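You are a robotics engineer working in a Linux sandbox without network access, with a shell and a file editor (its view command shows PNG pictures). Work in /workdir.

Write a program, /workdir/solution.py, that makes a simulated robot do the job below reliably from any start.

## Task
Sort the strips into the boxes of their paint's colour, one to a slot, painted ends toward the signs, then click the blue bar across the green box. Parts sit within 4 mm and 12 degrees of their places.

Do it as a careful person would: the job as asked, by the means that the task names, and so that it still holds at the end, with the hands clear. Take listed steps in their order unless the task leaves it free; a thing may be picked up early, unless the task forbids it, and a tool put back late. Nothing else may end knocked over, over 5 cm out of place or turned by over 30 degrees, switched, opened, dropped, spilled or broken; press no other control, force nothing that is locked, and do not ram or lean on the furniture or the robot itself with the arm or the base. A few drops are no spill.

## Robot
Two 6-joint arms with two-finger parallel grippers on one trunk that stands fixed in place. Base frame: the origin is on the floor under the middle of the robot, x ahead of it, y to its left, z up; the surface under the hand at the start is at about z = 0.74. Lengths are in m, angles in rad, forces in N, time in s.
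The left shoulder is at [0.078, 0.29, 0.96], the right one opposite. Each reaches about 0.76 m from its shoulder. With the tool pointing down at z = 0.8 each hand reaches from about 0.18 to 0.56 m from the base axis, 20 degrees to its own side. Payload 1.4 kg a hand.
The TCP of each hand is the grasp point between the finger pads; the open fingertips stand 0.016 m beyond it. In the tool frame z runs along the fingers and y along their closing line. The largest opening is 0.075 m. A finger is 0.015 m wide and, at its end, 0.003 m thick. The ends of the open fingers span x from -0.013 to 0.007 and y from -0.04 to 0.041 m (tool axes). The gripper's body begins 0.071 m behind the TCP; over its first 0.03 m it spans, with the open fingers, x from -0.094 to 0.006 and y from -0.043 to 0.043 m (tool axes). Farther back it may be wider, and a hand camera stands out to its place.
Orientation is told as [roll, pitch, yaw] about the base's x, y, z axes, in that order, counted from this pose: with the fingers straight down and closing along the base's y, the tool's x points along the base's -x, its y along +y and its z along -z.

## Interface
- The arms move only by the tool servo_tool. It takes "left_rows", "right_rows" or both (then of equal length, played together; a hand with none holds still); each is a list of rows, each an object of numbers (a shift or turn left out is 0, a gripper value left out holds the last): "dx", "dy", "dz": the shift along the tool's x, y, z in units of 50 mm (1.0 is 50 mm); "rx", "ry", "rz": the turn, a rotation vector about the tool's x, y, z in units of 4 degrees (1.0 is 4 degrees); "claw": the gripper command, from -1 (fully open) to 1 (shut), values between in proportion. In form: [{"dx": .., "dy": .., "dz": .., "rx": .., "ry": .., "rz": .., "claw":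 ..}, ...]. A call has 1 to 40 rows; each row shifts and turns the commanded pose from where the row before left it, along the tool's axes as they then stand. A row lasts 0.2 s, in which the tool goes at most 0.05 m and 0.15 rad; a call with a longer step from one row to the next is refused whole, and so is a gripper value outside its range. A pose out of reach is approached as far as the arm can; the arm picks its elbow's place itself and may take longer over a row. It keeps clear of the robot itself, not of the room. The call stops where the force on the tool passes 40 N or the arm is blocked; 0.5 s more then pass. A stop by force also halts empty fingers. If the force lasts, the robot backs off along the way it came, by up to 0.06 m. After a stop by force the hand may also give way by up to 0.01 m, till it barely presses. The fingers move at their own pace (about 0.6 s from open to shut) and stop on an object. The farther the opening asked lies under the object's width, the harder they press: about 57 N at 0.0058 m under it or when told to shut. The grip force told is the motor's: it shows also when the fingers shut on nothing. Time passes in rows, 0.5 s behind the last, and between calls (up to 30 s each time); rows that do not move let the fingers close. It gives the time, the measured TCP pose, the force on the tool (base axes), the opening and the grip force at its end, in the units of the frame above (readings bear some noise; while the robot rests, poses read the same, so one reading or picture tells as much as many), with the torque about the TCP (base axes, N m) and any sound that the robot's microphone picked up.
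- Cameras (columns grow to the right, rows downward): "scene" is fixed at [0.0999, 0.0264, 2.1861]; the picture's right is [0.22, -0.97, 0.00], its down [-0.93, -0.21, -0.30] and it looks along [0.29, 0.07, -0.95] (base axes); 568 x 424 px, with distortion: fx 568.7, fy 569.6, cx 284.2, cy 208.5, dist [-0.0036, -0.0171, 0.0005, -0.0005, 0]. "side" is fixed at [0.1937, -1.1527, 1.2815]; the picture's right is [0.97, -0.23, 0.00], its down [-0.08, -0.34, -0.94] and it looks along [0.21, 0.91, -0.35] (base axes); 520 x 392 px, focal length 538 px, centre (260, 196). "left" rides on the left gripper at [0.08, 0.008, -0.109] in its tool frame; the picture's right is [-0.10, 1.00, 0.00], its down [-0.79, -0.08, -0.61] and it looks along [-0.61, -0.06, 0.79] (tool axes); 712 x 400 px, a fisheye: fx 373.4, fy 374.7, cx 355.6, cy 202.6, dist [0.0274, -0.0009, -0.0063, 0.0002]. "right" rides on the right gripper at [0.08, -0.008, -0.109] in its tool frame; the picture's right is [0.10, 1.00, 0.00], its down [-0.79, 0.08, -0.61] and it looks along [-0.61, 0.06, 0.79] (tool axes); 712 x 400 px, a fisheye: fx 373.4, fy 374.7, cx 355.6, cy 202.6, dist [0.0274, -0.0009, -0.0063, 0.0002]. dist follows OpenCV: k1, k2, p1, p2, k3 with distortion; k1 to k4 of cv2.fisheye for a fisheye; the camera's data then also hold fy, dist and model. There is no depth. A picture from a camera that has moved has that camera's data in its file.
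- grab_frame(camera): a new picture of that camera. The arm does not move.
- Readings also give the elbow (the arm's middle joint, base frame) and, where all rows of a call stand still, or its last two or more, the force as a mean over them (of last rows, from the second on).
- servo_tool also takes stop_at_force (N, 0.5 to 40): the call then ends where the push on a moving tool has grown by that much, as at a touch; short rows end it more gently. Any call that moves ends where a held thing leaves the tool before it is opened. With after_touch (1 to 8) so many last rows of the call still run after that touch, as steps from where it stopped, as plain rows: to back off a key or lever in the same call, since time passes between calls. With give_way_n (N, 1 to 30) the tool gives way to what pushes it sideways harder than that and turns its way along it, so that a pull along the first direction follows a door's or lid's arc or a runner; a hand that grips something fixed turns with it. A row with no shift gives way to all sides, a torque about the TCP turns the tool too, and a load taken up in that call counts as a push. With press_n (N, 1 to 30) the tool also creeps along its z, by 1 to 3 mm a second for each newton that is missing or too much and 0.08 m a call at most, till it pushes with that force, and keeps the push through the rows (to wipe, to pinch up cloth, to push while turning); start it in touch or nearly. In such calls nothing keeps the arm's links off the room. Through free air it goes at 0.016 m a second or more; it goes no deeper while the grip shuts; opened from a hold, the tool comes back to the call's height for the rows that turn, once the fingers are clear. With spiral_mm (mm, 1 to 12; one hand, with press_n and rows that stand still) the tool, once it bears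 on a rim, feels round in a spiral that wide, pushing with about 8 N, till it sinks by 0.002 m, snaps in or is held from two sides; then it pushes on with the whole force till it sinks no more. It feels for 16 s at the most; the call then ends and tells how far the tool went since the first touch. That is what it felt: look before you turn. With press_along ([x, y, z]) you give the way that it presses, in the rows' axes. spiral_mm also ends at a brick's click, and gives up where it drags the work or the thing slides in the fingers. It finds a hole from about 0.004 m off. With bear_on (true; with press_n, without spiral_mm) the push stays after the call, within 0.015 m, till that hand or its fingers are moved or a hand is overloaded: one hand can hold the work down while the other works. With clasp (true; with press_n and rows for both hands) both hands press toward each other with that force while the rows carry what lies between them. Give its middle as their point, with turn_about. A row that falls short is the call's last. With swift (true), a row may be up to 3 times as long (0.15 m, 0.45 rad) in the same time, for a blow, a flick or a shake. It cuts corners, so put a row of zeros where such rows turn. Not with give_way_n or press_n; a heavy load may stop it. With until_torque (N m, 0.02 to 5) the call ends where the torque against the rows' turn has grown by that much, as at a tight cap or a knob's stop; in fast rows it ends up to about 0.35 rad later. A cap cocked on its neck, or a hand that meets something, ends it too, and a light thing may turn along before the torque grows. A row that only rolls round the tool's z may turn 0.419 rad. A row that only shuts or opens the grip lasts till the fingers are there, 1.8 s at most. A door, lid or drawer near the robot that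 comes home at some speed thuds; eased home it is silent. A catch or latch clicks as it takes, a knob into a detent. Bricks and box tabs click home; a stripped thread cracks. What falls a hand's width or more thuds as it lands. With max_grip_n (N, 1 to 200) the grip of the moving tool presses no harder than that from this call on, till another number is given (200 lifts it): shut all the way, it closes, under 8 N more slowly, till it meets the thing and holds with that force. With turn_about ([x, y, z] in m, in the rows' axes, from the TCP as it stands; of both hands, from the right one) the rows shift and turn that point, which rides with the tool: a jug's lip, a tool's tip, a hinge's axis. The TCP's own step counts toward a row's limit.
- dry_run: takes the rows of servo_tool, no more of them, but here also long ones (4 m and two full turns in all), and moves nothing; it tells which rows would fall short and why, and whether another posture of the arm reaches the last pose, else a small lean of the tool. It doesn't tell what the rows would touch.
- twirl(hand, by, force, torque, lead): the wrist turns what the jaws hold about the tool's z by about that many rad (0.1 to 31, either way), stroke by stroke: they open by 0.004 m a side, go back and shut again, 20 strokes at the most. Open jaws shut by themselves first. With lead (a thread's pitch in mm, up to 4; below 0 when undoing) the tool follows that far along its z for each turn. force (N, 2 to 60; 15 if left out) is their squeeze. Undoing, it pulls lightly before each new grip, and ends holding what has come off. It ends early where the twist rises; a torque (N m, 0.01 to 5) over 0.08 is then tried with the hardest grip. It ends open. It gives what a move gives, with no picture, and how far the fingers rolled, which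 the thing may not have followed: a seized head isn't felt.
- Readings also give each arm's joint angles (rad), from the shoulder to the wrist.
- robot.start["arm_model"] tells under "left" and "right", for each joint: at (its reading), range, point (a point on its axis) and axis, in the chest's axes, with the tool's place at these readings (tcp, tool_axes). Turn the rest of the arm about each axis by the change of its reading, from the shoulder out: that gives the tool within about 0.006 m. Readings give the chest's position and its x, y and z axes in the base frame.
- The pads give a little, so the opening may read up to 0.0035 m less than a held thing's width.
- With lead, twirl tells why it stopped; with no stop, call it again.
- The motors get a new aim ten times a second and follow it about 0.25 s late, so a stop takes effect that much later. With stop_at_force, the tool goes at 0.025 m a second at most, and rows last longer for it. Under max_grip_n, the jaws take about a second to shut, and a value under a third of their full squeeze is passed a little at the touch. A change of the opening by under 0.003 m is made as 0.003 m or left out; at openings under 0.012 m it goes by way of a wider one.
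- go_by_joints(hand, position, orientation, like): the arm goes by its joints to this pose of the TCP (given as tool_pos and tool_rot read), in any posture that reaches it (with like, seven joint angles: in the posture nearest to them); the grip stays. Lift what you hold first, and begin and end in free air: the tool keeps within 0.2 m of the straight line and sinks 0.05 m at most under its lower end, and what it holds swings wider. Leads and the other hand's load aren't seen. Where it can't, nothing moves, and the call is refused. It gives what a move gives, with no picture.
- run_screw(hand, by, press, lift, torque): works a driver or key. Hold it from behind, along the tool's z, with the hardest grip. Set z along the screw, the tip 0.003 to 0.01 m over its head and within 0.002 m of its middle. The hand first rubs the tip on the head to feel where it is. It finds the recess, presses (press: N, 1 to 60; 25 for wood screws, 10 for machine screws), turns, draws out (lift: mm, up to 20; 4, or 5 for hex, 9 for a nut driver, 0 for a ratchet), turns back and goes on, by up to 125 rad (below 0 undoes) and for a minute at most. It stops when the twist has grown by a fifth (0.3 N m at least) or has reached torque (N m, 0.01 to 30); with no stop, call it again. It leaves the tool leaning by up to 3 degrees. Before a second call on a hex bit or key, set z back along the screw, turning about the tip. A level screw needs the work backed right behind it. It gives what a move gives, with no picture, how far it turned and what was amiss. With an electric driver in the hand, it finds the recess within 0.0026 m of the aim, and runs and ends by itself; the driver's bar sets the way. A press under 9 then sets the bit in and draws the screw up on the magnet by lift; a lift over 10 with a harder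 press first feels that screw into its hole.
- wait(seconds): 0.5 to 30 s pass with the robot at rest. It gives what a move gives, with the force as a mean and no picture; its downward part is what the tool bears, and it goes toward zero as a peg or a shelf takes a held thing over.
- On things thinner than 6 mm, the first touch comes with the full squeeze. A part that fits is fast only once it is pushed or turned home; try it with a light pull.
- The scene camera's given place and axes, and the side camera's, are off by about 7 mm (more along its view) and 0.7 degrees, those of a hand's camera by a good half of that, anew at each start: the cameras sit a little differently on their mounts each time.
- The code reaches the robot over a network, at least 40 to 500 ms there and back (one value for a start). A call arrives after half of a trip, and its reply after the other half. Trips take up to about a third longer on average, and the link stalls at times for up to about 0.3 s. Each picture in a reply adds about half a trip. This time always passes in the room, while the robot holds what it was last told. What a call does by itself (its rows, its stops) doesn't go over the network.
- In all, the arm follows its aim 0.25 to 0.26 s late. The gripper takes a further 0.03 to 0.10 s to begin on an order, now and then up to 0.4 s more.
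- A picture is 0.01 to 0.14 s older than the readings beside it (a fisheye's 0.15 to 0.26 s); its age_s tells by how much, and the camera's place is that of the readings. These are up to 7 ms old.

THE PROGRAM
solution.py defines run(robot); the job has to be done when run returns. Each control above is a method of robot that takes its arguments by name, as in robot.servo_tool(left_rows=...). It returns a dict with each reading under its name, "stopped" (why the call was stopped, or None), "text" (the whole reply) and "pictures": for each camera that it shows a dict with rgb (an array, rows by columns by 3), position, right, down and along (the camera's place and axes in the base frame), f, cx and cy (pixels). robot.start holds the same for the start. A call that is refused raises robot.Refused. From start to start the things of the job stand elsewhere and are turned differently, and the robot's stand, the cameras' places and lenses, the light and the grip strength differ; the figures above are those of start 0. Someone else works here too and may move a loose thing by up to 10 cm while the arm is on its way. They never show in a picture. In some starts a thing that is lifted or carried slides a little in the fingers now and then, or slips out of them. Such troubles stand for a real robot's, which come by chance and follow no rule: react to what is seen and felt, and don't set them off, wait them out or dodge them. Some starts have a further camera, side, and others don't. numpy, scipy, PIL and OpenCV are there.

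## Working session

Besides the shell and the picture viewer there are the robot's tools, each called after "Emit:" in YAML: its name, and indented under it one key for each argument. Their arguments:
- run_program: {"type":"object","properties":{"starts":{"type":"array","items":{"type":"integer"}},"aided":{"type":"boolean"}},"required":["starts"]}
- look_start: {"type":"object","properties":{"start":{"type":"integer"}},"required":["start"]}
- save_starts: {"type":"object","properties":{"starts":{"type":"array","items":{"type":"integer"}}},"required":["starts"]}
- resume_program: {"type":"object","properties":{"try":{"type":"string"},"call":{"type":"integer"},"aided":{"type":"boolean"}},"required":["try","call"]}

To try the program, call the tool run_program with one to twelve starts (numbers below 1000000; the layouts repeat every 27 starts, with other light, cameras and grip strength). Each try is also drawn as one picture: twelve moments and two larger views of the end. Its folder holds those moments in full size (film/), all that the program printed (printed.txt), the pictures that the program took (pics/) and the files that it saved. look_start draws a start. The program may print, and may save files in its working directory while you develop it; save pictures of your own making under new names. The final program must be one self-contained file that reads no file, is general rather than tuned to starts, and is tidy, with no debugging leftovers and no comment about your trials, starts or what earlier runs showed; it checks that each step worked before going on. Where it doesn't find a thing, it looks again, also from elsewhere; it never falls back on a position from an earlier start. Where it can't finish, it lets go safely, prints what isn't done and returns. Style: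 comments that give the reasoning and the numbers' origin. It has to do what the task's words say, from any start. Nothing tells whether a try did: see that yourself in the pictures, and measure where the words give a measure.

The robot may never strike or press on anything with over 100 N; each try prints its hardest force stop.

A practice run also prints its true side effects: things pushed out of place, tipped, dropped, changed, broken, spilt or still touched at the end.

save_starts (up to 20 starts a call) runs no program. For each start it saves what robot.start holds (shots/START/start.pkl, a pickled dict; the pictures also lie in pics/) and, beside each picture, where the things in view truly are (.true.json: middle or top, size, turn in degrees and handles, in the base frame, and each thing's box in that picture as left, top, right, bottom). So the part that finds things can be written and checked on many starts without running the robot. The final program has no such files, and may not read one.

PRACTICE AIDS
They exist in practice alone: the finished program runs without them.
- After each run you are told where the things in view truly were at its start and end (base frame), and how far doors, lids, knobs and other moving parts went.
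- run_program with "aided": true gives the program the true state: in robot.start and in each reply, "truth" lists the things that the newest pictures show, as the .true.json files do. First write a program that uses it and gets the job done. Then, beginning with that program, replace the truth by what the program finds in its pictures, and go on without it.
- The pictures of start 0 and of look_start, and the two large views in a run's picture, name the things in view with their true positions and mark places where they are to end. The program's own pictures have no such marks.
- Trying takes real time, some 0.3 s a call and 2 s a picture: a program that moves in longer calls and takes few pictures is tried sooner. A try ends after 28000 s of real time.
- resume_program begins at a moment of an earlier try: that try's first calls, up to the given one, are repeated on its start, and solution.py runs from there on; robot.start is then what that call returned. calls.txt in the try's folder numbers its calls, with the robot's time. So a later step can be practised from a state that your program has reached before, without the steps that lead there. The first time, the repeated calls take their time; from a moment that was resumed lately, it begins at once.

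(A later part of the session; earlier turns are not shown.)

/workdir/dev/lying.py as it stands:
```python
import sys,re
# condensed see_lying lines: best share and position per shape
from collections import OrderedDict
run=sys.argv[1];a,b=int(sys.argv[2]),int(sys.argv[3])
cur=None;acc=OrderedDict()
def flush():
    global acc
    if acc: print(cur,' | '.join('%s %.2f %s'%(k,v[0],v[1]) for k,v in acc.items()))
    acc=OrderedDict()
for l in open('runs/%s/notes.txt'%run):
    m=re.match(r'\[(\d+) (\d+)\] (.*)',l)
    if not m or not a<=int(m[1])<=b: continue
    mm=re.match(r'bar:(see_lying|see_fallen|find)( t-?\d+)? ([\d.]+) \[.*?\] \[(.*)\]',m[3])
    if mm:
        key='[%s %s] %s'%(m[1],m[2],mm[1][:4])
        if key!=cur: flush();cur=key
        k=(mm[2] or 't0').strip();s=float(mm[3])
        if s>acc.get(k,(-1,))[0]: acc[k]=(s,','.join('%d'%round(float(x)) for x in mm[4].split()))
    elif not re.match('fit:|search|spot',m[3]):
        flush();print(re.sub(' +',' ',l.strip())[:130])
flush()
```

```bash
cd /workdir && cat src/g_bar.py src/h_run.py
```

```text
# ---------------------------------------------------------------------------------- the bar

BAR_OPENING = 35 * MM  # 4 mm to each side of the beam's diagonal
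BAR_SEEN = 0.55  # a right fit finds about 0.8 of its edges, a wrong one 0.2
# Ways to take the bar are ranked by a cost that counts degrees of roll, with surcharges for too
# little room or reach.  The worst that is tried has about 2 mm of room between hand and sign.
GOOD_COST, WORST_COST = 60, 130
LEGS = (BAR_MIDDLE - BEAM) * MM  # upside down, the beam lies lower by so much


def bar_grip(back, tilt, roll=0.0):
    """The fingertips go 6 mm past the beam's middle, or until the lower one is 1 mm above the
    table."""
    lower = BAR_OPENING / 2 + 2.5 * MM
    depth = min(6 * MM, ((BAR_MIDDLE - 1) * MM - lower * abs(np.sin(roll))) / np.cos(roll))
    return hold(back, depth, tilt, roll)


def roll_of(grips):
    return np.arcsin(abs(grips[..., 2, 1]))


def off_table(bar):
    return bar[2, 3] - TABLE - BAR_MIDDLE * MM


def shortfall(room, ease):
    """The millimetres of room short of 14, and of reach short of 5."""
    return (14 - room / MM).clip(0), (5 - 100 * ease).clip(0)


class Bar:
    """It may stand behind the boxes, at the limit of reach; a tilted, rolled hand gets farthest."""

    def __init__(self, table):
        self.table = table
        self.tried = None  # the poses of bar and tool in the last attempt to take or drag it
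        self.failed = []  # the tool's poses in the attempts that left it where it was
        self.believe(0)
        back, tilt, roll = np.array(list(product(
            (30, 45, 60, 70, 80, 88), (4, 12, 20, 26, 30, 33, 36, 39), range(-42, 43, 3)))).T
        self.grips = np.array(list(map(bar_grip, back * MM, tilt * DEG, roll * DEG)))
        self.hovers = np.array([withdrawn(BASE, grip, 20 * MM) for grip in self.grips])
        self.costs = abs(roll) + back / 8 + abs(tilt - 20) / 3
        # Poses of the tool with a shut fingertip on a point.  Leaning by over 45 degrees it reaches
        # farther, but the pad no longer touches, and the finger tends to slide.
        ways = np.array(list(product(range(-30, 31, 15), range(8, 66, 3), range(-105, 106, 15))))
        self.pokes = np.array([turn(yaw=aside) @ tilted(lean) @ turn(yaw=spin) @ shift(*-TIP)
                               for aside, lean, spin in ways * DEG])
        self.slippery = ways[:, 1] > 45

    def believe(self, tipped):
        """Take the bar to lie in this way, until the next looks give their votes."""
        self.votes = {way: 0.01 * (way == tipped) for way in BAR_HEIGHTS}

    @property
    def tipped(self):
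        """By how many degrees the bar lies tipped over; a slip or a drag can do that."""
        return max(self.votes, key=self.votes.get)

    @property
    def upside_down(self):
        return self.tipped == 180

    def catches(self, grips):
        """Whether the upper finger of a rolled hand gets down to the beam.  Upside down, 22 degrees
        leave it 3 mm of the beam's edge."""
        return roll_of(grips) < (22 if self.upside_down else 90) * DEG

    def install(self):
        """A bar that can't be gripped as its notches demand is first brought to a better place."""
        table = self.table
        table.find_board()
        placer, grip, roll = self.plan_laying()
        reason = "it cannot be brought within reach"
        for _ in range(30):
            try:
                if table.holder:
                    table.put_down(placer, grip)
                bar = self.find()
                if self.tried and np.linalg.norm((self.tried[0] - bar)[:2, 3]) < 12 * MM:
                    self.failed.append(self.tried[1])
                facings = [facing for facing in (bar, bar @ HALF_TURN)
                           if placer.ease(facing @ grip) > 0 and self.setbacks(facing @ grip) < 2
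                           and table.hand_room(placer, facing @ grip) > 8 * MM]
                if facings:
                    self.take(placer, facings[0], grip)
                else:
                    self.bring_nearer(bar)
                if self.tipped and table.holder:
                    self.turn_up(table.holder)
                elif facings:
                    snaps = placer.snaps
                    self.lay(placer, roll)
                    return self.click(placer, snaps)
            except Trouble as trouble:
                reason = str(trouble)
                table.back_off()
        raise Trouble(f"the bar does not get into its place ({reason})")

    # ------------------------------------------------------------------------------ seeing

    def find(self):
        """From above, for the signs hide it from a hand.  That doesn't tell heights, so a bar that
        touches something, and may have fallen onto it, gets a close look.  The bar scores 0.5 or
        more, its small drawings on the instruction board far less."""
        table, doubt = self.table, spread([5, 5, 0.1], [FIXED, FIXED, 3])
        self.believe(self.tipped)
        for view in (view for arm in table.arms for view in table.overviews(arm)):
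            bar, score = spot(view, BAR_PATCHES, BAR_MIDDLE, ANY_YAW, (0.15, 0.95, -0.7, 0.8))
            bar, fits = raised(bar, BAR_MIDDLE * MM), []
            if score > 0.3 and table.room(table.arms[0], carry(bar, BAR_LINE)).min() < 11 * MM:
                fits.append(self.see_fallen(bar, view.camera[:3, 3] - bar[:3, 3]))
            fits.append(best_of(see_bar(view, bar, doubt, tipped) for tipped in BAR_HEIGHTS))
            for bar, share in fits:
                if share > BAR_SEEN:
                    return bar
        raise Trouble("it is not found")

    def see_fallen(self, spotted, sight):
        """Fit a bar that may slant, anywhere on this line of sight up to the signs' height."""
        arm = self.table.arms[int(spotted[1, 3] < 0)]
        view = self.table.look_from(arm, arm.facing(spotted), 0.09, 0, 0.14)
        guesses = [shift(*sight / sight[2] * rise * MM) @ spotted @ turn(pitch=slant * DEG)
                   for rise in range(0, 49, 12) for slant in (-14, 0, 14)]
        return best_of(see_bar(view, guess, spread([5, 5, 6], [3, 6, 2]), tipped)
                       for guess, tipped in product(guesses, BAR_HEIGHTS))

    def see_lying(self, arm, view, found, last):
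        """Measure the bar near where it was last seen, and more widely round where it was found:
        the arm's readings can be 9 mm and 2 degrees off.  Behind a sign, the last look stands."""
        view.screens = [(self.table.boxes[arm], BOX_BULK + [[-2 * MM], [2 * MM]])]
        if len(bar_shape().seen(view, last)) < 50:  # a sixth of its edges
            return last
        doubt = spread([3, 5, 2], [3, 1.5, 2] if off_table(found) > 5 * MM else [FIXED, 0.6, 2])
        fits = {tipped: best_of([see_bar(view, last, doubt, tipped),
                                 see_bar(view, found, 2 * doubt, tipped)]) for tipped in self.votes}
        # On a standing bar the other shapes find up to 0.8 as many edges as its own; on a tipped
        # one, whose legs show faintly, 0.9 or more.
        for tipped, (_, share) in fits.items():
            self.votes[tipped] += share if tipped else 0.86 * share
        bar, share = fits[self.tipped]
        if share < BAR_SEEN:
            raise Trouble("it is not where it was")
        return bar

    def see_held(self, arm, view, doubt):
        """Correct the held bar's pose; if that fails, look farther, for it may have slid."""
        guess = arm.tool @ arm.held
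        if arm.opening < (2 * BAR_SIDE + 0.5) * MM:  # the beam lies flat against the pads
            guess = guess @ turn(roll=np.arcsin(arm.held[1, 2]) * np.sign(arm.held[1, 1]))
        for widen in (1, 4):
            bar, share = see_bar(view, guess, widen * doubt, self.tipped)
            if share > 0.6:
                arm.held = inverse(arm.tool) @ bar
                return
        raise Trouble("it has moved in the fingers")

    # ------------------------------------------------------------------------------ fetching

    def bring_nearer(self, bar):
        """Take the bar up if there is a good grip, else drag it toward a place that has one."""
        cost, arm, facing, grip = self.best_grip(bar)
        drag = None
        if cost > GOOD_COST:  # dragging has to be clearly better, unless there is no grip at all
            drag = self.best_drag(bar, cost - 10 if cost < WORST_COST else np.inf)
        if drag is not None:
            self.drag(bar, *drag)
        elif cost < WORST_COST:
            self.fetch(arm, facing, grip)
        else:
            raise Trouble("it lies out of reach")

    def setbacks(self, tools):
        """How often an attempt from a like pose has failed; another is then to get its turn."""
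        return sum(abs(tools - failed).max((-2, -1)) < 0.15 for failed in self.failed)

    def best_grip(self, bar):
        """The best way to take the bar up: its cost, the arm, the bar's pose and the grip."""
        best = (np.inf, None, None, None)
        dip = np.clip(off_table(bar), 0, 15 * MM)  # the fingers may dip into a box that it lies on
        for arm, facing in product(self.table.arms, (bar, bar @ HALF_TURN)):
            ease = arm.ease(facing @ self.grips)
            near = np.flatnonzero((ease > -0.03) & self.catches(self.grips))
            tools = facing @ np.stack([self.grips[near], self.hovers[near]])
            room = self.table.hand_room(arm, raised(tools, dip)).min(0)
            tight, far = shortfall(room, ease[near])
            costs = self.costs[near] + 8 * tight + 4 * far + 30 * self.setbacks(tools[0])
            if costs.min(initial=np.inf) < best[0]:
                best = (costs.min(), arm, facing, self.grips[near[costs.argmin()]])
        return best

    def best_drag(self, bar, limit):
        """The best drag that costs less than limit with the grip after it: the arm, the tool's
        first pose, a step of 20 mm and their number.  None if there is none.

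        The bar is 24 mm high and 22 mm wide: drawn over 25 degrees off its length, it might tip.
        Upside down, it may be drawn in any direction.
        """
        table, goals, best = self.table, [], None
        widest = 84 if self.upside_down else 24
        for end, veer in product((0, 180), range(-widest, widest + 1, 12)):
            step = (bar @ turn(yaw=(end + veer) * DEG))[:3, 0] * 20 * MM
            for count in range(2, 17, 2):
                goal = shift(*count * step) @ bar
                if table.room(table.arms[0], carry(goal, BAR_LINE)).min() < (BAR_SIDE + 4) * MM:
                    break
                goals.append((self.best_grip(goal)[0] + 2 * count + abs(veer) / 4, step, count))
        for goal_cost, step, count in sorted(goals, key=lambda goal: goal[0])[:8]:
            if goal_cost < min(limit, WORST_COST):
                cost, arm, start, count = self.best_stroke(bar, step, count)
                if goal_cost + cost < limit:
                    limit, best = goal_cost + cost, (arm, start, step, count)
        return best

    def best_stroke(self, bar, step, count):
        """The best way to draw the bar by up to so many steps: its cost, the arm, the tool's first
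        pose and the number of steps.  A stroke that ends early costs more.

        A shut fingertip on its top reaches 50 mm farther than a grip, and fits between the signs.
        """
        best = (np.inf, None, None, 0)
        for arm, along in product(self.table.arms, np.arange(-80, 81, 20) * MM):
            tools = arm.facing(bar @ shift(along, 0, BEAM * MM)) @ self.pokes
            risks = 30.0 * self.slippery
            for done in range(count + 1):
                moved = shift(*done * step) @ tools
                ease, room = arm.ease(moved), self.table.hand_room(arm, moved, 0)
                tight, far = shortfall(room, ease)
                free = (ease > -0.03) & (room > 4 * MM)
                if not free.any():
                    break
                tools, risks = tools[free], np.maximum(risks, 5 * tight + 2 * far)[free]
                costs = risks + 30 * self.setbacks(tools) + 15 * np.log(count / max(done, 1))
                if done >= 2 and costs.min() < best[0]:
                    best = (costs.min(), arm, tools[costs.argmin()], done)
        return best

    def drag(self, found, arm, start, step, count):
        """Draw the bar along the table.  It follows a finger that bears on it with 2 N or more."""
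        self.tried = (found, start)
        self.table.use(arm)
        arm.travel(raised(start, 25 * MM), opening=0)
        bar = found
        for height in (14, 5):
            bar = self.see_lying(arm, arm.look(), found, bar)
            touch = raised(shift(*(bar - found)[:3, 3]) @ start,
                           height * MM - LEGS * self.upside_down)
            arm.move(touch, speed=0.04)
        arm.settle(touch, [TIP], 2 * MM)
        touch, bearing = raised(touch, -6 * MM), arm.bearing(3.5)
        arm.move(touch, speed=0.02, free=False, rest=0)
        arm.follow([touch], rest=3, free=False, bearing=bearing)
        for _ in range(count):
            last, touch = touch, shift(*step) @ touch
            arm.follow(between(last, touch, 7 * MM, 1), rest=1, free=False, bearing=bearing)
            if (abs(arm.miss(touch, [TIP])) > np.array([15, 15, 8]) * MM).any():
                break  # the finger is caught, or has slid off
        arm.relax()
        arm.lift()

    def fetch(self, arm, bar, grip):
        """Take the bar up and see how it is held: nearer the shoulder, with no sign in the way,
        but no nearer than 0.35 m, where it would meet the robot's body."""
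        self.take(arm, bar, grip)
        back = np.clip(np.linalg.norm(arm.from_shoulder(arm.tool)) - 0.35, 0, 0.13)
        arm.travel(arm.cleared(shift(*arm.facing(arm.tool)[:3, 0] * -back) @ arm.tool))
        self.see_held(arm, arm.look(), spread([4, 2, 2], [4, 2, 2]))

    def take(self, arm, found, grip):
        """Take the bar from the table.  A rolled hand holds the beam by two opposite edges.  These,
        or a beam that is upside down, lie so low that the fingers have to feel for the table."""
        def see(view, last):
            return self.see_lying(arm, view, found, last)

        self.tried = (found, found @ grip)
        bar, _ = self.table.reach_for(arm, found, raised(grip, 3 * MM), see, BAR_OPENING, 20 * MM)
        if not self.catches(grip):
            raise Trouble("it lies upside down")
        if roll_of(grip) > 15 * DEG or self.upside_down:
            arm.press(5, way=(bar @ grip - withdrawn(bar, grip, 1))[:3, 3])
            bar = see(arm.look(), bar)
        self.shut_on(arm, bar, 2 * (BEAM if self.tipped % 180 else BAR_SIDE) * MM)
        arm.lift()
        arm.rise()
        self.tried, self.failed = None, []

    def shut_on(self, arm, bar, width):
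        """Not quite shut at first: if one finger misses its edge, the other one only nudges the bar
        by 4 mm.  On the beam the fingers read 1 mm under its width, or more."""
        arm.grip(width - 3.5 * MM, rest=4)
        if arm.opening < width - 2 * MM:
            arm.grip(BAR_OPENING)
            raise Trouble("the fingers have missed it")
        arm.held = inverse(arm.tool) @ bar
        arm.held[1, 3] = 0  # the fingers centre it
        arm.grip(0)

    # ------------------------------------------------------------------------------ righting

    def plan_passing(self, giver, taker, held):
        """The bar's pose in the air, and the taker's grip on the half that is free.

        The least of the margins counts: the arms' ease, also when they draw back, the hands' room,
        and how far each wrist keeps to its own side.  Of those beyond 0.3 rad, the lowest is taken.
        """
        turns = np.array([turn(*np.multiply(angles, DEG)) for angles in
                          product(range(0, 360, 15), range(-30, 31, 15), range(0, 360, 15))])
        grips = bar_grip(-40 * MM, 20 * DEG), HALF_TURN @ bar_grip(50 * MM, 25 * DEG)
        best = (0, None, None)
        for z, x, y, grip in product((0.9, 0.95, 1, 1.05), (0.36, 0.41, 0.46), (0, -0.05, 0.05),
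                                     grips):
            bars = shift(x, y, z) @ turns
            merits = np.full(len(bars), 0.3)
            for (arm, holding), back in product(((giver, inverse(held)), (taker, grip)), (0, 0.06)):
                tools = bars @ holding @ shift(z=-back)
                wrists = (tools @ [*-WRIST_TO_TCP, 1])[:, 1] - y
                merits = np.min([merits, arm.ease(tools), 5 * arm.side * wrists], 0)
                bars, tools, merits = (each[merits > best[0]] for each in (bars, tools, merits))
                merits = np.minimum(merits, 10 * self.table.hand_room(arm, tools))
            if merits.max(initial=0) > best[0]:
                best = (merits.max(), bars[merits.argmax()], grip)
        if best[1] is None:
            raise Trouble("it cannot be passed from hand to hand")
        return best[1:]

    def turn_up(self, giver):
        """Pass a tipped bar to the other hand, which takes it from its top.  That is done in the
        air, since a hand can't lie flat on the table."""
        def see(view, last):
            """The errors of both arms add up here."""
            bar, share = best_of(see_bar(view, last, widen * spread(4, 1.5)) for widen in (1, 3))
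            if share < BAR_SEEN:
                raise Trouble("it has moved in the fingers")
            return bar

        table, held = self.table, giver.held @ lying(self.tipped)
        taker = next(arm for arm in table.arms if arm is not giver)
        bar, grip = self.plan_passing(giver, taker, held)
        giver.travel(bar @ inverse(held))
        table.working = empty = taker
        try:
            bar, _ = table.reach_for(taker, giver.tool @ held, grip, see, BAR_OPENING, 40 * MM)
            self.shut_on(taker, bar, 2 * BAR_SIDE * MM)
            self.believe(0)
            table.working = empty = giver
        finally:  # one hand lets go and draws back; it is the next to be parked
            empty.held = None
            empty.grip(BAR_OPENING)
            empty.move(empty.tool @ shift(z=-0.06), speed=0.05, rest=0)

    # ------------------------------------------------------------------------------ fitting

    def seat(self, arm):
        """The bar's pose in the notches, with its x pointing away from this arm's side."""
        return self.table.boxes[arm] @ shift(z=BAR_SEAT * MM) @ turn(yaw=-arm.side * np.pi / 2)

    def plan_laying(self):
        """The arm, grip and roll with which the bar reaches its notches most nearly level.  Less
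        weight goes to a grip near its middle, an upright hand and ease; a tie, to the left arm."""
        options = []
        for arm, back, tilt, roll in product(self.table.arms, (40, 55, 70), (22, 30, 36),
                                             range(-24, 25, 2)):
            grip = bar_grip(back * MM, tilt * DEG)
            tool = self.seat(arm) @ turn(roll * DEG) @ grip
            ease = min(arm.ease(tool), arm.ease(raised(tool, 20 * MM)))
            if ease > 0.03:
                cost = abs(roll) + back / 15 + tilt / 8 - 10 * min(ease, 0.3) - arm.side
                options.append((cost, arm, grip, roll * DEG))
        if not options:
            raise Trouble("the notches are out of reach")
        return min(options, key=lambda option: option[0])[1:]

    def lay(self, arm, roll):
        """Lay the bar into the green box's notches.

        Its legs straddle the box with 2 mm of play.  So the near leg goes down first, clear of its
        wall, and is brought up against it.  The notches leave as little: a bar that has landed
        on the rim drops into them when the loosened fingers stroke it from side to side.
        """
        def at(x, height, slope=5 * DEG):
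            """The tool with the bar's near end this far along and above its seat."""
            end = shift(-HALF_BAR * MM)
            return (self.seat(arm) @ shift(x * MM, 0, height * MM) @ end @ turn(roll, -slope)
                    @ inverse(end) @ inverse(arm.held))

        def look():
            """Measure bar and boxes, and say how far the near end lies above its seat."""
            view = arm.look()
            self.see_held(arm, view, spread([2, 1, 1], [2, 1, 1]))
            self.table.see_boxes(arm, view.without_blue())
            return carry(inverse(self.seat(arm)) @ arm.tool @ arm.held, BAR_ENDS[0])[2]

        arm.travel(at(0, 45), rest=0)
        arm.move(at(-3, 30), speed=0.05)
        look()
        for _ in range(3):
            arm.move(raised(arm.tool, max(0, (at(-3, 20) - arm.tool)[2, 3])), at(-3, 22),
                     speed=0.05)
            look()
            arm.move(at(-3, 19), speed=0.04)  # the leg then hangs 4 mm above the rim
            arm.settle(at(-3, 19), carry(arm.held, BAR_ENDS), np.array([1.3, 2, 3]) * MM,
                       self.seat(arm))
            arm.move(at(-3, 0), speed=0.02, free=False)
            if look() < 5 * MM:  # a leg that stands on the wall holds it 7 mm up
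                break
        arm.move(at(4.5, 1), at(4, 0, 0), speed=0.02, free=False)
        arm.relax()
        level, arm.held = at(1, 3, 0), None
        arm.grip(28 * MM)  # with 3 mm to each side, strokes of 5.5 mm move it by 2.5 mm
        across = self.seat(arm)[:3, 1] * 5.5 * MM
        arm.move(shift(*across) @ level, shift(*-across) @ level, level, speed=0.02, free=False)
        arm.grip(BAR_OPENING)
        arm.move(raised(arm.tool, 30 * MM), speed=0.05, rest=0)

    def click(self, arm, snaps):
        """Check that the bar lies in its notches, and press its middle with the shut fingertips
        until the arm has heard more than so many snaps.  It snaps at a reading of about 22 N."""
        def above(height, tilt):
            top = arm.facing(raised(self.seat(arm), (BEAM + height) * MM))
            return top @ tilted(tilt * DEG) @ shift(*-TIP)

        tilt = next((tilt for tilt in range(20, 44, 2) if arm.ease(above(0, tilt)) > 0.1), 44)
        for _ in range(3):
            if arm.snaps > snaps:
                return
            arm.travel(above(60, tilt), opening=0, rest=4)
            view = arm.look()
            self.table.see_boxes(arm, view.without_blue())
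            bar, share = see_bar(view, self.seat(arm), spread([1.5, 2, 3], [3, 1.5, 0.7]))
            off = carry(inverse(self.seat(arm)) @ bar, BAR_ENDS) - BAR_ENDS
            if share < BAR_SEEN or abs(off).max() > 4 * MM:  # on the rim it lies 7 mm too high
                raise Trouble("it does not lie in its notches")
            arm.move(above(8, tilt), speed=0.05)
            arm.settle(above(6, tilt), [TIP], 2 * MM)
            arm.press(28, 34 * MM, step=2 * MM)
            arm.relax()
            arm.move(above(30, tilt), speed=0.05, rest=0)
        if arm.snaps == snaps:
            raise Trouble("it does not snap in")


# ---------------------------------------------------------------------------------- the job

def run(robot):
    table = Table(robot)
    slots = sum(count for _, count in BOXES.values())
    try:
        table.survey()
        Strips(table).sort()
        Bar(table).install()
        print(f"Done: {len(table.placed)} strips are in their slots and the bar has clicked in.")
    except (Trouble, robot.Refused) as trouble:
        left = slots - len(table.placed)
        sorting = f"sorting {left} of the {slots} strips and " if left else ""
        print(f"Not done: {sorting}clicking the bar in, because {trouble}.")
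    # What is still held is set down on the table, and the hands go clear.
    for _ in range(3):
        with suppress(Trouble, robot.Refused):
            table.back_off()
            if table.holder:
                table.put_down(table.holder, inverse(table.holder.held))
            table.use(None)
            return
    print("An arm could not set down its load or go clear; it stays where it is.")
```

```bash
cd /workdir && python dev/lying.py 049_start298 140 156 | cut -c1-200 | head -40; grep -v 'fit:\|bar:' runs/049_start298/notes.txt | awk -F'[][ ]+' '1' | grep -n -i 'turn_up\|TROUBLE\|> take\|> fetch\|> drag\|> lay\|> click\|put_down' | tail -40 | cut -c1-140
```

```text
[140 961] lengthwise -1.0 True
[140 961] end -2.7
[140 961] touched 0.99 [ 1.01 0.32 -0.01 0.04 -13.61 -3.89] [317.03 -7.66 747.66]
[140 961] end -0.4
[140 961] touched 0.99 [-0.01 0.05 -0.01 0.04 2.38 -0.37] [317.08 -7.24 748.01]
[140 961] end -0.1
[140 961] touched 0.99 [ 0.17 -0.01 -0.01 0.04 -0.46 0.07] [317.07 -7.32 747.95]
[140 961] end -0.1
[140 964] < take [-27.21 2.32 11.43]
[140 964] > place left -130.0
[141 972] end -0.1
[142 976] end -0.2
[144 988] seated 0.99
[145 993] < find_board [array([0., 0., 0.]), array([709.6871, 26.0242, 738.4289])] 709.52
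[146 993] find t0 0.87 786,382,756 | t90 0.63 789,379,756 | t-90 0.80 785,385,756 | t180 0.62 787,381,756
[146 993] > fetch left [785.93 382.02 756. ] [-72.2 10.11 11.23]
[146 993] > take left [785.93 382.02 756. ] [-72.2 10.11 11.23]
[147 1012] see_ t0 0.59 791,387,757 | t90 0.43 788,381,759 | t-90 0.56 788,387,758 | t180 0.42 779,394,759
[148 1030] < press True [730.16 345.64 766.04] [-1.1 1.9 5.4]
[149 1034] < shut_on left 26.3 [-71.09 6.41 7.73] [-3.1 -0.1 3.5]
[150 1040] bar:see_held t-90 0.67 [ 5.78 -2.97 -3.89 9.33 -5.65 13.94] [634.93 375.38 824.33]
[150 1040] > turn_up left
[150 1040] < plan_passing [360. 0. 900.] -90
[151 1056] bar:see 0.59 [-4.11 -3.27 8.81 -0.49 4.87 20.26] [359.73 6.1 905.82]
[151 1056] bar:see 0.65 [-18.9 -11.39 -23.13 -59.3 79.53 17.9 ] [359.49 23.26 874.04]
[152 1058] bar:see 0.62 [-1.52 -1.74 1.79 15.32 15.96 -7.74] [358.75 25.22 876.07]
[152 1058] bar:see 0.63 [ -2.09 -2.13 1.25 -24.46 17.49 -5.94] [358.67 25.96 875.61]
[153 1061] bar:see 0.6 [ 1.45 1.15 1.14 1.02 -11.19 -4.16] [359.01 23.99 876.48]
[153 1061] bar:see 0.64 [ 1.72 1.23 1.39 7.14 -12.14 -4.26] [358.96 23.69 876.69]
[154 1064] bar:see 0.5 [ 1.23 -0.45 6.77 38.02 24.19 7.27] [358.24 22.03 883.34]
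[154 1064] bar:see 0.49 [ 20.92 -0.38 9.97 23.04 -117.77 15.91] [348.77 4.54 884.85]
[154 1064] TROUBLE see it has moved in the fingers
[154 1068] > put_down left [-40.99 0. 11.4 ]
[154 1068] < free_place [ 361.21 -151.22 756. ] -60.0
[154 1090] < press True [329.81 -83.77 766.6 ] [ 3. 2.1 10.4]
[155 1102] find t0 0.90 360,-151,756 | t90 0.58 364,-148,756 | t-90 0.73 361,-156,756 | t180 0.75 363,-154,756
[155 1102] > take left [ 360.22 -150.84 755.99] [-40.99 0. 11.4 ]
[156 1112] see_ t0 0.92 357,-151,759 | t90 0.46 355,-157,757 | t-90 0.43 360,-150,755 | t180 0.55 353,-145,765
45:[38 198] > put_down left [-32.38   0.    12.42]
48:[38 220] > take_up [343.61 450.98 746.  ] left [-32.38   0.    12.42]
90:[67 381] > put_down left [-32.38   0.    12.42]
93:[67 403] > take_up [344.48 118.55 746.  ] left [-32.38   0.    12.42]
113:[76 464] > put_down left [-32.38   0.    12.42]
116:[76 485] > take_up [ 361.23 -146.06  746.  ] left [-32.38   0.    12.42]
137:[86 554] > put_down left [-32.38   0.    12.42]
140:[86 575] > take_up [ 361.12 -145.74  746.  ] left [-32.38   0.    12.42]
162:[97 645] > put_down left [-32.38   0.    12.42]
165:[97 669] > take_up [ 358.99 -146.57  746.  ] left [-32.38   0.    12.42]
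185:[107 734] > put_down left [-32.38   0.    12.42]
188:[107 752] > take_up [318.98 -26.25 746.  ] left [-32.38   0.    12.42]
229:[136 917] > put_down left [-32.38   0.    12.42]
232:[136 938] > take_up [320.68   0.63 746.  ] left [-32.38   0.    12.42]
252:[146 993] > fetch left [785.93 382.02 756.  ] [-72.2   10.11  11.23]
253:[146 993] > take left [785.93 382.02 756.  ] [-72.2   10.11  11.23]
256:[150 1040] > turn_up left
258:[154 1064] TROUBLE see it has moved in the fingers
259:[154 1068] > put_down left [-40.99   0.    11.4 ]
263:[155 1102] > take left [ 360.22 -150.84  755.99] [-40.99   0.    11.4 ]
266:[157 1130] TROUBLE fake dropped on purpose
268:[158 1137] > take left [392.02  77.81 756.  ] [-40.99   0.    11.4 ]
271:[162 1169] > turn_up left
274:[165 1199] > put_down left [-40.99   0.    11.4 ]
278:[166 1238] > take left [ 357.34 -152.12  755.99] [-40.99   0.    11.4 ]
281:[168 1267] TROUBLE fake dropped on purpose
283:[169 1272] > fetch left [621.95 411.3  756.  ] [-30.38   2.37  11.17]
284:[169 1272] > take left [621.95 411.3  756.  ] [-30.38   2.37  11.17]
286:[173 1309] > turn_up left
289:[177 1341] > put_down left [-40.99   0.    11.4 ]
293:[178 1372] > take left [336.57  21.47 756.  ] [-40.99   0.    11.4 ]
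296:[182 1407] TROUBLE fake dropped on purpose
299:[184 1416] > take left [509.97 304.07 791.03] [-40.99   0.    11.4 ]
302:[187 1449] > turn_up left
305:[190 1478] > put_down left [-40.99   0.    11.4 ]
309:[191 1516] > take left [ 355.65 -152.34  755.99] [-40.99   0.    11.4 ]
311:[195 1542] > lay left 0.0
312:[198 1569] > click left 0
```

```bash
cd /workdir && cat src/b_vision.py
```

```text
# ---------------------------------------------------------------------------------- pictures

# Hue (degrees) and saturation of each material, with room for the cameras' differences.
HUES = {"yellow": (38, 68, 0.55, 1), "green": (95, 165, 0.30, 1), "red": (-20, 9, 0.55, 1),
        "brown": (2, 32, 0.22, 0.65), "blue": (214, 240, 0.2, 1)}


class View:
    """A picture, its lens and the camera's pose."""

    def __init__(self, picture, camera=None):
        self.rgb = picture["rgb"]
        self.image = cv2.GaussianBlur(self.rgb.astype(np.float32), (0, 0), 0.5)  # against grain
        self.focal = np.array([picture["f"], picture.get("fy", picture["f"])])
        self.centre = np.array([picture["cx"], picture["cy"]])
        self.dist = np.array(picture.get("dist", [0.0] * 5))
        self.fisheye = picture.get("model") == "fisheye"
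        if camera is None:
            axes = np.array([picture["right"], picture["down"], picture["along"]]).T
            camera = pose(Rotation.from_matrix(axes).as_matrix(), picture["position"])
        self.camera = camera
        self.blind = np.zeros(self.rgb.shape[:2], bool)  # where the hand itself is in the way
        self.screens = []  # the poses and blocks of other things that may be in the way

    def project(self, points):
        """Pixels of points in the camera's frame, by OpenCV's lens models."""
        flat, depth, k = points[..., :2], points[..., 2:], self.dist
        if self.fisheye:
            radius = np.linalg.norm(flat, axis=-1, keepdims=True) + 1e-12
            angle = np.arctan2(radius, depth)
            flat = flat / radius * angle * np.polyval([*k[::-1], 1], angle ** 2)
        else:
            flat = flat / np.maximum(depth, 1e-3)
            # Capped, or the polynomial would fold points far outside back into the picture.
            square = np.minimum((flat ** 2).sum(-1, keepdims=True), 1.5)
            flat = flat * np.polyval([k[4], k[1], k[0], 1], square)
        return flat * self.focal + self.centre

    def pixels(self, frame, points):
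        return self.project(carry(inverse(self.camera) @ frame, points))

    def shows(self, frame, points):
        """Which of the points lie in the picture and not behind the hand or a screen."""
        pixels = np.round(self.pixels(frame, points)).astype(int)
        limit = np.array(self.blind.shape[::-1]) - 4
        inside = ((pixels > 3) & (pixels < limit)).all(-1)
        ahead = carry(inverse(self.camera) @ frame, points)[..., 2] > 0.02
        pixels = np.clip(pixels, 0, limit)
        shown = inside & ahead & ~self.blind[pixels[..., 1], pixels[..., 0]]
        for screen, blocks in self.screens:
            shown &= ~self.hides(screen, blocks, carry(inverse(screen) @ frame, points))
        return shown

    def hides(self, frame, blocks, points):
        """Which points lie behind the blocks (pairs of corners).  Both are given in this frame."""
        points = points[..., None, :]
        sight = (inverse(frame) @ self.camera)[:3, 3] - points + 1e-9
        low, high = (blocks[:, 0] - points) / sight, (blocks[:, 1] - points) / sight
        enter, leave = np.minimum(low, high).max(-1), np.maximum(low, high).min(-1)
        return ((enter < leave) & (leave > 0) & (enter < 1)).any(-1)

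    def balanced(self):
        """The image without the colour cast that its greys show."""
        top = self.image.max(2)
        grey = (top - self.image.min(2) < 0.25 * top) & (top > 30) & (top < 200)
        cast = np.median(self.image[grey], 0) if grey.any() else np.ones(3)
        return (self.image * cast.mean() / cast).astype(np.float32)

    def colours(self):
        """Masks of the job's colours, and of thin things that are lighter than their ground."""
        hue, rich, light = cv2.split(cv2.cvtColor(self.balanced() / 255, cv2.COLOR_RGB2HSV))
        hue = (hue + 60) % 360 - 60
        masks = {name: (hue > h0) & (hue < h1) & (rich > r0) & (rich <= r1) & (light > 0.07)
                 for name, (h0, h1, r0, r1) in HUES.items()}
        masks["light"] = self.image.max(2) > 1.2 * cv2.medianBlur(self.rgb.max(2), 21) + 6
        return {name: mask.astype(np.float32) for name, mask in masks.items()}

    def only_blue(self):
        """This view with all else blacked out, so that the bar's shadow makes no edge."""
        image, view = self.balanced(), copy(self)
        blueness = (image[..., 2] - image[..., :2].max(2)) / (image[..., 2] + 20)
        view.image = image * np.clip((blueness - 0.07) / 0.13, 0, 1)[..., None]
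        return view

    def without_blue(self):
        """This view, blind to what the bar covers."""
        view = copy(self)
        view.blind = self.blind | (cv2.dilate(self.only_blue().image.max(2), np.ones((5, 5))) > 10)
        return view


def sample(image, pixels):
    """The image's values at a two-dimensional array of pixels."""
    pixels = pixels.astype(np.float32)
    return cv2.remap(image, pixels[..., 0], pixels[..., 1], cv2.INTER_LINEAR,
                     borderMode=cv2.BORDER_REPLICATE)  # or the border would show as an edge


def spot(view, patches, height, yaws, area):
    """Find a level pattern of coloured patches: its pose, good to a centimetre, and its score.

    The picture is laid onto the floor plan of the area (x from, x to, y from, y to) in 3 mm cells.
    A patch is (colour, half length, y from, y to); the 20 mm around it count against it.
    """
    cell = 3
    x, y = np.mgrid[area[0]:area[1]:cell * MM, area[2]:area[3]:cell * MM]
    ground = np.stack([x, y, np.full_like(x, TABLE + height * MM)], -1)
    pixels, shown = view.pixels(BASE, ground), view.shows(BASE, ground)
    colours = view.colours()
    maps = [sample(colours[patch[0]], pixels) * shown for patch in patches]
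    size = max(np.hypot(length, max(-y0, y1)) for _, length, y0, y1 in patches) // cell + 10
    u, v = np.mgrid[-size:size + 1, -size:size + 1] * cell
    best = (None, -np.inf)
    for yaw in yaws:
        along, aside = u * np.cos(yaw) + v * np.sin(yaw), v * np.cos(yaw) - u * np.sin(yaw)
        score = 0
        for ground_map, (_, length, y0, y1) in zip(maps, patches):
            outside = np.maximum.reduce([abs(along) - length, y0 - aside, aside - y1]) / cell
            patch, around = np.clip(0.5 - outside, 0, 1), np.clip(7 - outside, 0, 1)
            kernel = (2 * patch - around) / patch.sum() / len(patches)
            score = score + cv2.filter2D(ground_map, -1, kernel, borderType=cv2.BORDER_CONSTANT)
        peak = np.unravel_index(np.argmax(score), score.shape)
        if score[peak] > best[1]:
            best = (shift(x[peak], y[peak], TABLE) @ turn(yaw=yaw), score[peak])
    return best


# ---------------------------------------------------------------------------------- edge fitting

class Shape:
    """Sample points along a thing's straight edges, and the blocks that can hide them."""

    def __init__(self):
        # A row holds a point, the edge's direction, the side that is lighter, and a weight.
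        self.rows = np.zeros((0, 10))
        self.blocks = np.zeros((0, 2, 3))

    def edge(self, start, end, lighter=(0, 0, 0), weight=1.0, spacing=4.0):
        """Its points keep 0.8 mm off the corners, where two edges blur into each other."""
        start, way = np.array(start, float), np.subtract(end, start)
        length = np.linalg.norm(way)
        count = max(1, round(length / spacing))
        parts = 0.5 + ((np.arange(count) + 0.5) / count - 0.5) * max(0.5, 1 - 1.6 / length)
        rest = np.tile([*way / length, *lighter, weight], (count, 1))
        self.rows = np.r_[self.rows, np.c_[(start + parts[:, None] * way) * MM, rest]]

    def face(self, x0, x1, y0, y1, z, sides="xXyY", lighter=1, **style):
        """Edges of a level face, which is lit from above; lighter=-1 if it is a hole in one.

        sides names those that count: x for the one at x0, X for the one at x1, and so on.
        """
        for side, start, end, inward in (("x", (x0, y0, z), (x0, y1, z), (lighter, 0, 0)),
                                         ("X", (x1, y0, z), (x1, y1, z), (-lighter, 0, 0)),
                                         ("y", (x0, y0, z), (x1, y0, z), (0, lighter, 0)),
                                         ("Y", (x0, y1, z), (x1, y1, z), (0, -lighter, 0))):
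            if side in sides:
                self.edge(start, end, inward, **style)

    def block(self, x0, x1, y0, y1, z0, z1):
        """It is shrunk a little, so that it doesn't hide its own edges."""
        corners = np.array([[x0, y0, z0], [x1, y1, z1]]) + [[0.3], [-0.3]]
        self.blocks = np.r_[self.blocks, corners[None] * MM]

    def seen(self, view, frame):
        """The rows that the view can show with the thing at this pose."""
        rows = self.rows[view.shows(frame, self.rows[:, :3])]
        return rows[~view.hides(frame, self.blocks, rows[:, :3])]


class Crossings:
    """The picture's edge strength on short lines across each visible sample point of a shape.

    The lines go reach pixels to either side, in steps of half a pixel.
    """

    def __init__(self, view, shape, frame, reach):
        rows = shape.seen(view, frame)
        if len(rows) < 8:  # too little in view: a weightless stand-in keeps the sums defined
            rows = shape.rows[:8] * np.r_[np.ones(9), 0]
        self.view, self.points, self.weight = view, rows[:, :3], rows[:, 9]
        self.pixels = view.pixels(frame, self.points)
        along = view.pixels(frame, self.points + 1e-4 * rows[:, 3:6]) - self.pixels
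        along /= np.linalg.norm(along, axis=1, keepdims=True) + 1e-12
        self.normal = along[:, ::-1] * [-1, 1]
        lighter = np.sign(self.across(frame, self.points + 1e-4 * rows[:, 6:9]))
        steps = np.arange(-reach - 1, reach + 1.01, 0.5)
        line = self.pixels[:, None] + steps[:, None] * self.normal[:, None]
        colour = sum(sample(view.image, line + k * along[:, None]) for k in (-1.2, 0, 1.2)) / 3
        light, white = colour.max(2), colour.min(2)
        slope = np.linalg.norm(colour[:, 4:] - colour[:, :-4], axis=2) / 2
        # Bare metal counts as lighter than paint if it is clearly whiter.
        wrong_way = (((light[:, 4:] - light[:, :-4]) * lighter[:, None] < 0)
                     & ((white[:, 4:] - white[:, :-4]) * lighter[:, None] < 12))
        self.steps = steps[2:-2]
        # Taken relative to the brightness there, so that edges in shade count as much.
        self.slope = np.where(wrong_way, 0.25, 1) * slope / (light.mean(1, keepdims=True) + 30)
        middle = self.slope[:, 1:-1]
        is_peak = (middle >= self.slope[:, :-2]) & (middle > self.slope[:, 2:])
        self.peaks = np.pad(middle * is_peak, ((0, 0), (1, 1)))

    def across(self, frame, points):
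        """How far along their lines these points show, in pixels."""
        return ((self.view.pixels(frame, points) - self.pixels) * self.normal).sum(1)

    def gains(self, frame):
        """How far each point moves across its edge for a small step of the thing."""
        now = self.across(frame, self.points)
        gain = np.stack([(self.across(frame, self.points + 1e-5 * axis) - now) / 1e-5
                         for axis in np.eye(3)], 1)
        return np.c_[gain, np.cross(self.points, gain)]

    def nearest(self):
        """For each point the offset of the best edge near it, and how much to trust that."""
        nearness = np.exp(-(self.steps / self.steps[-1]) ** 2)
        k = np.argmax(np.sqrt(self.peaks) * nearness, 1).clip(1, len(self.steps) - 2)
        i = np.arange(len(k))
        # The top of the parabola through three steps.
        before, at, after = (self.slope[i, k + j] for j in (-1, 0, 1))
        fraction = np.clip((before - after) / np.minimum(before - 2 * at + after, -1e-9), -1, 1)
        return self.steps[k] + fraction / 4, self.weight * clearness(self.peaks[i, k])

    def share(self, within=1.0):
        """The share of the points that have an edge within so many pixels."""
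        offset, trust = self.nearest()
        return trust[abs(offset) < within].sum() / (self.weight.sum() + 1e-9)


def clearness(slope):
    """0 for the slope that grain gives, 1 for a plain edge."""
    return np.clip((slope - 0.015) / 0.05, 0, 1)


FIXED = 0.01  # the doubt, in mm or degrees, for what a fit is not to change


def spread(position, angle):
    """Six doubts from one or three in mm and one or three in degrees."""
    return np.r_[np.ones(3) * position * MM, np.ones(3) * angle * DEG]


def fit(view, shape, guess, doubt):
    """The thing's pose near a guess, and the share of its edges that are found there.

    doubt holds how far the guess may be off, along and about the thing's axes.  Many poses within
    it climb toward the picture's edges, ever less blurred; the best one is then refined.
    """
    reach = 30
    cut = Crossings(view, shape, guess, reach)
    gains, stiffness = cut.gains(guess), np.diag(1 / doubt ** 2)
    pull = gains @ np.linalg.inv(gains.T * cut.weight @ gains + stiffness)
    steps = np.random.default_rng(0).normal(size=(150, 6)) * doubt
    steps[0] = 0

    def at(table):
        columns = np.round(2 * (steps @ gains.T + reach)).astype(int).clip(0, 4 * reach)
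        return table[np.arange(len(gains)), columns] * cut.weight

    for blur in (3, 2, 1.2):
        smeared = gaussian_filter1d(clearness(cut.peaks), 2 * blur, axis=1, mode="constant")
        merit = np.log(5 * blur * smeared + 0.25)  # 0.25 bounds the cost of an edge not found
        uphill = np.gradient(merit, 0.5, axis=1) * blur ** 2
        for _ in range(8):
            steps = steps + 2 * at(uphill) @ pull
    best = np.argmax(at(merit).sum(1) - ((steps / doubt) ** 2).sum(1) / 2)
    return refine(view, shape, guess @ from_step(steps[best]), guess, doubt)


def refine(view, shape, frame, guess, doubt, reaches=(5, 3, 2, 2)):
    """As fit, from a pose that is a few pixels off: least squares that discount stray edges."""
    stiffness = np.diag(0.3 / doubt ** 2)  # an edge is good to about half a pixel
    for reach in reaches:
        cut = Crossings(view, shape, frame, reach)
        offset, trust = cut.nearest()
        for _ in range(3):
            miss, gains = cut.across(frame, cut.points) - offset, cut.gains(frame)
            weighted = gains.T * trust / (1 + (4 * miss / reach) ** 2)
            strain = stiffness @ to_step(inverse(guess) @ frame)
            frame = frame @ from_step(-np.linalg.solve(weighted @ gains + stiffness,
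                                                       weighted @ miss + strain))
    return frame, Crossings(view, shape, frame, 2).share()


def best_of(results):
    return max(results, key=lambda result: result[1])


def best_in_row(view, shape, result, slots=(-1, 1)):
    """Combs repeat with every slot, so a fit has to beat its neighbours."""
    return best_of([result] + [fit(view, shape, result[0] @ shift(y=count * PITCH * MM),
                                   spread(3, 1)) for count in slots])


def search(view, shape, guess, enough):
    """As fit, for a guess that is centimetres and degrees off.  Ends at a share that is enough."""
    image = cv2.GaussianBlur(view.image, (0, 0), 1.4)
    dx, dy = cv2.Sobel(image, -1, 1, 0) / 8, cv2.Sobel(image, -1, 0, 1) / 8
    edges = np.stack([np.linalg.norm(dx * np.cos(a) + dy * np.sin(a), axis=2)
                      for a in np.arange(8) * np.pi / 8]) / (image.max(2) + 30)
    edges = np.minimum(edges, 0.06)  # all plain edges count alike
    edges -= 0.7 * edges.mean(0)  # clutter has edges in every direction
    best = (guess, 0)
    for x, y in product((0, -24, 24), (0, -24, 24)):
        found = best_of(sweep(view, shape, guess @ shift(x * MM, y * MM), edges, twist)
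                        for twist in (-0.08, -0.04, 0, 0.04, 0.08))
        best = best_of([best, best_in_row(view, shape, found, (-2, -1, 1, 2))])
        if best[1] > enough:
            break
    return best


def sweep(view, shape, guess, edges, twist):
    """Turn the shape about the camera, and fit it where it meets the most edges.

    60 pixels each way are 9 degrees, half as much again as a hand's reading may be off.  edges
    holds the picture's edge strength for eight directions.
    """
    cut = Crossings(view, shape, guess, 1)
    points, normal = carry(inverse(view.camera) @ guess, cut.points[::3]), cut.normal[::3]
    way = np.round(np.arctan2(normal[:, 1], normal[:, 0]) * 8 / np.pi).astype(int) % 8
    swings = np.mgrid[-60:61:3, -60:61:3].reshape(2, -1).T / view.focal[0]
    turns = Rotation.from_rotvec(np.c_[swings, np.full(len(swings), twist)]).as_matrix()
    pixels = view.project(points @ turns.transpose(0, 2, 1)).round().astype(int)
    pixels = pixels.clip(0, np.array(view.blind.shape[::-1]) - 1)
    best = np.argmax(edges[way, pixels[..., 1], pixels[..., 0]] @ cut.weight[::3])
    turned = view.camera @ pose(turns[best]) @ inverse(view.camera) @ guess
    return fit(view, shape, turned, spread(7, 1.5))
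```

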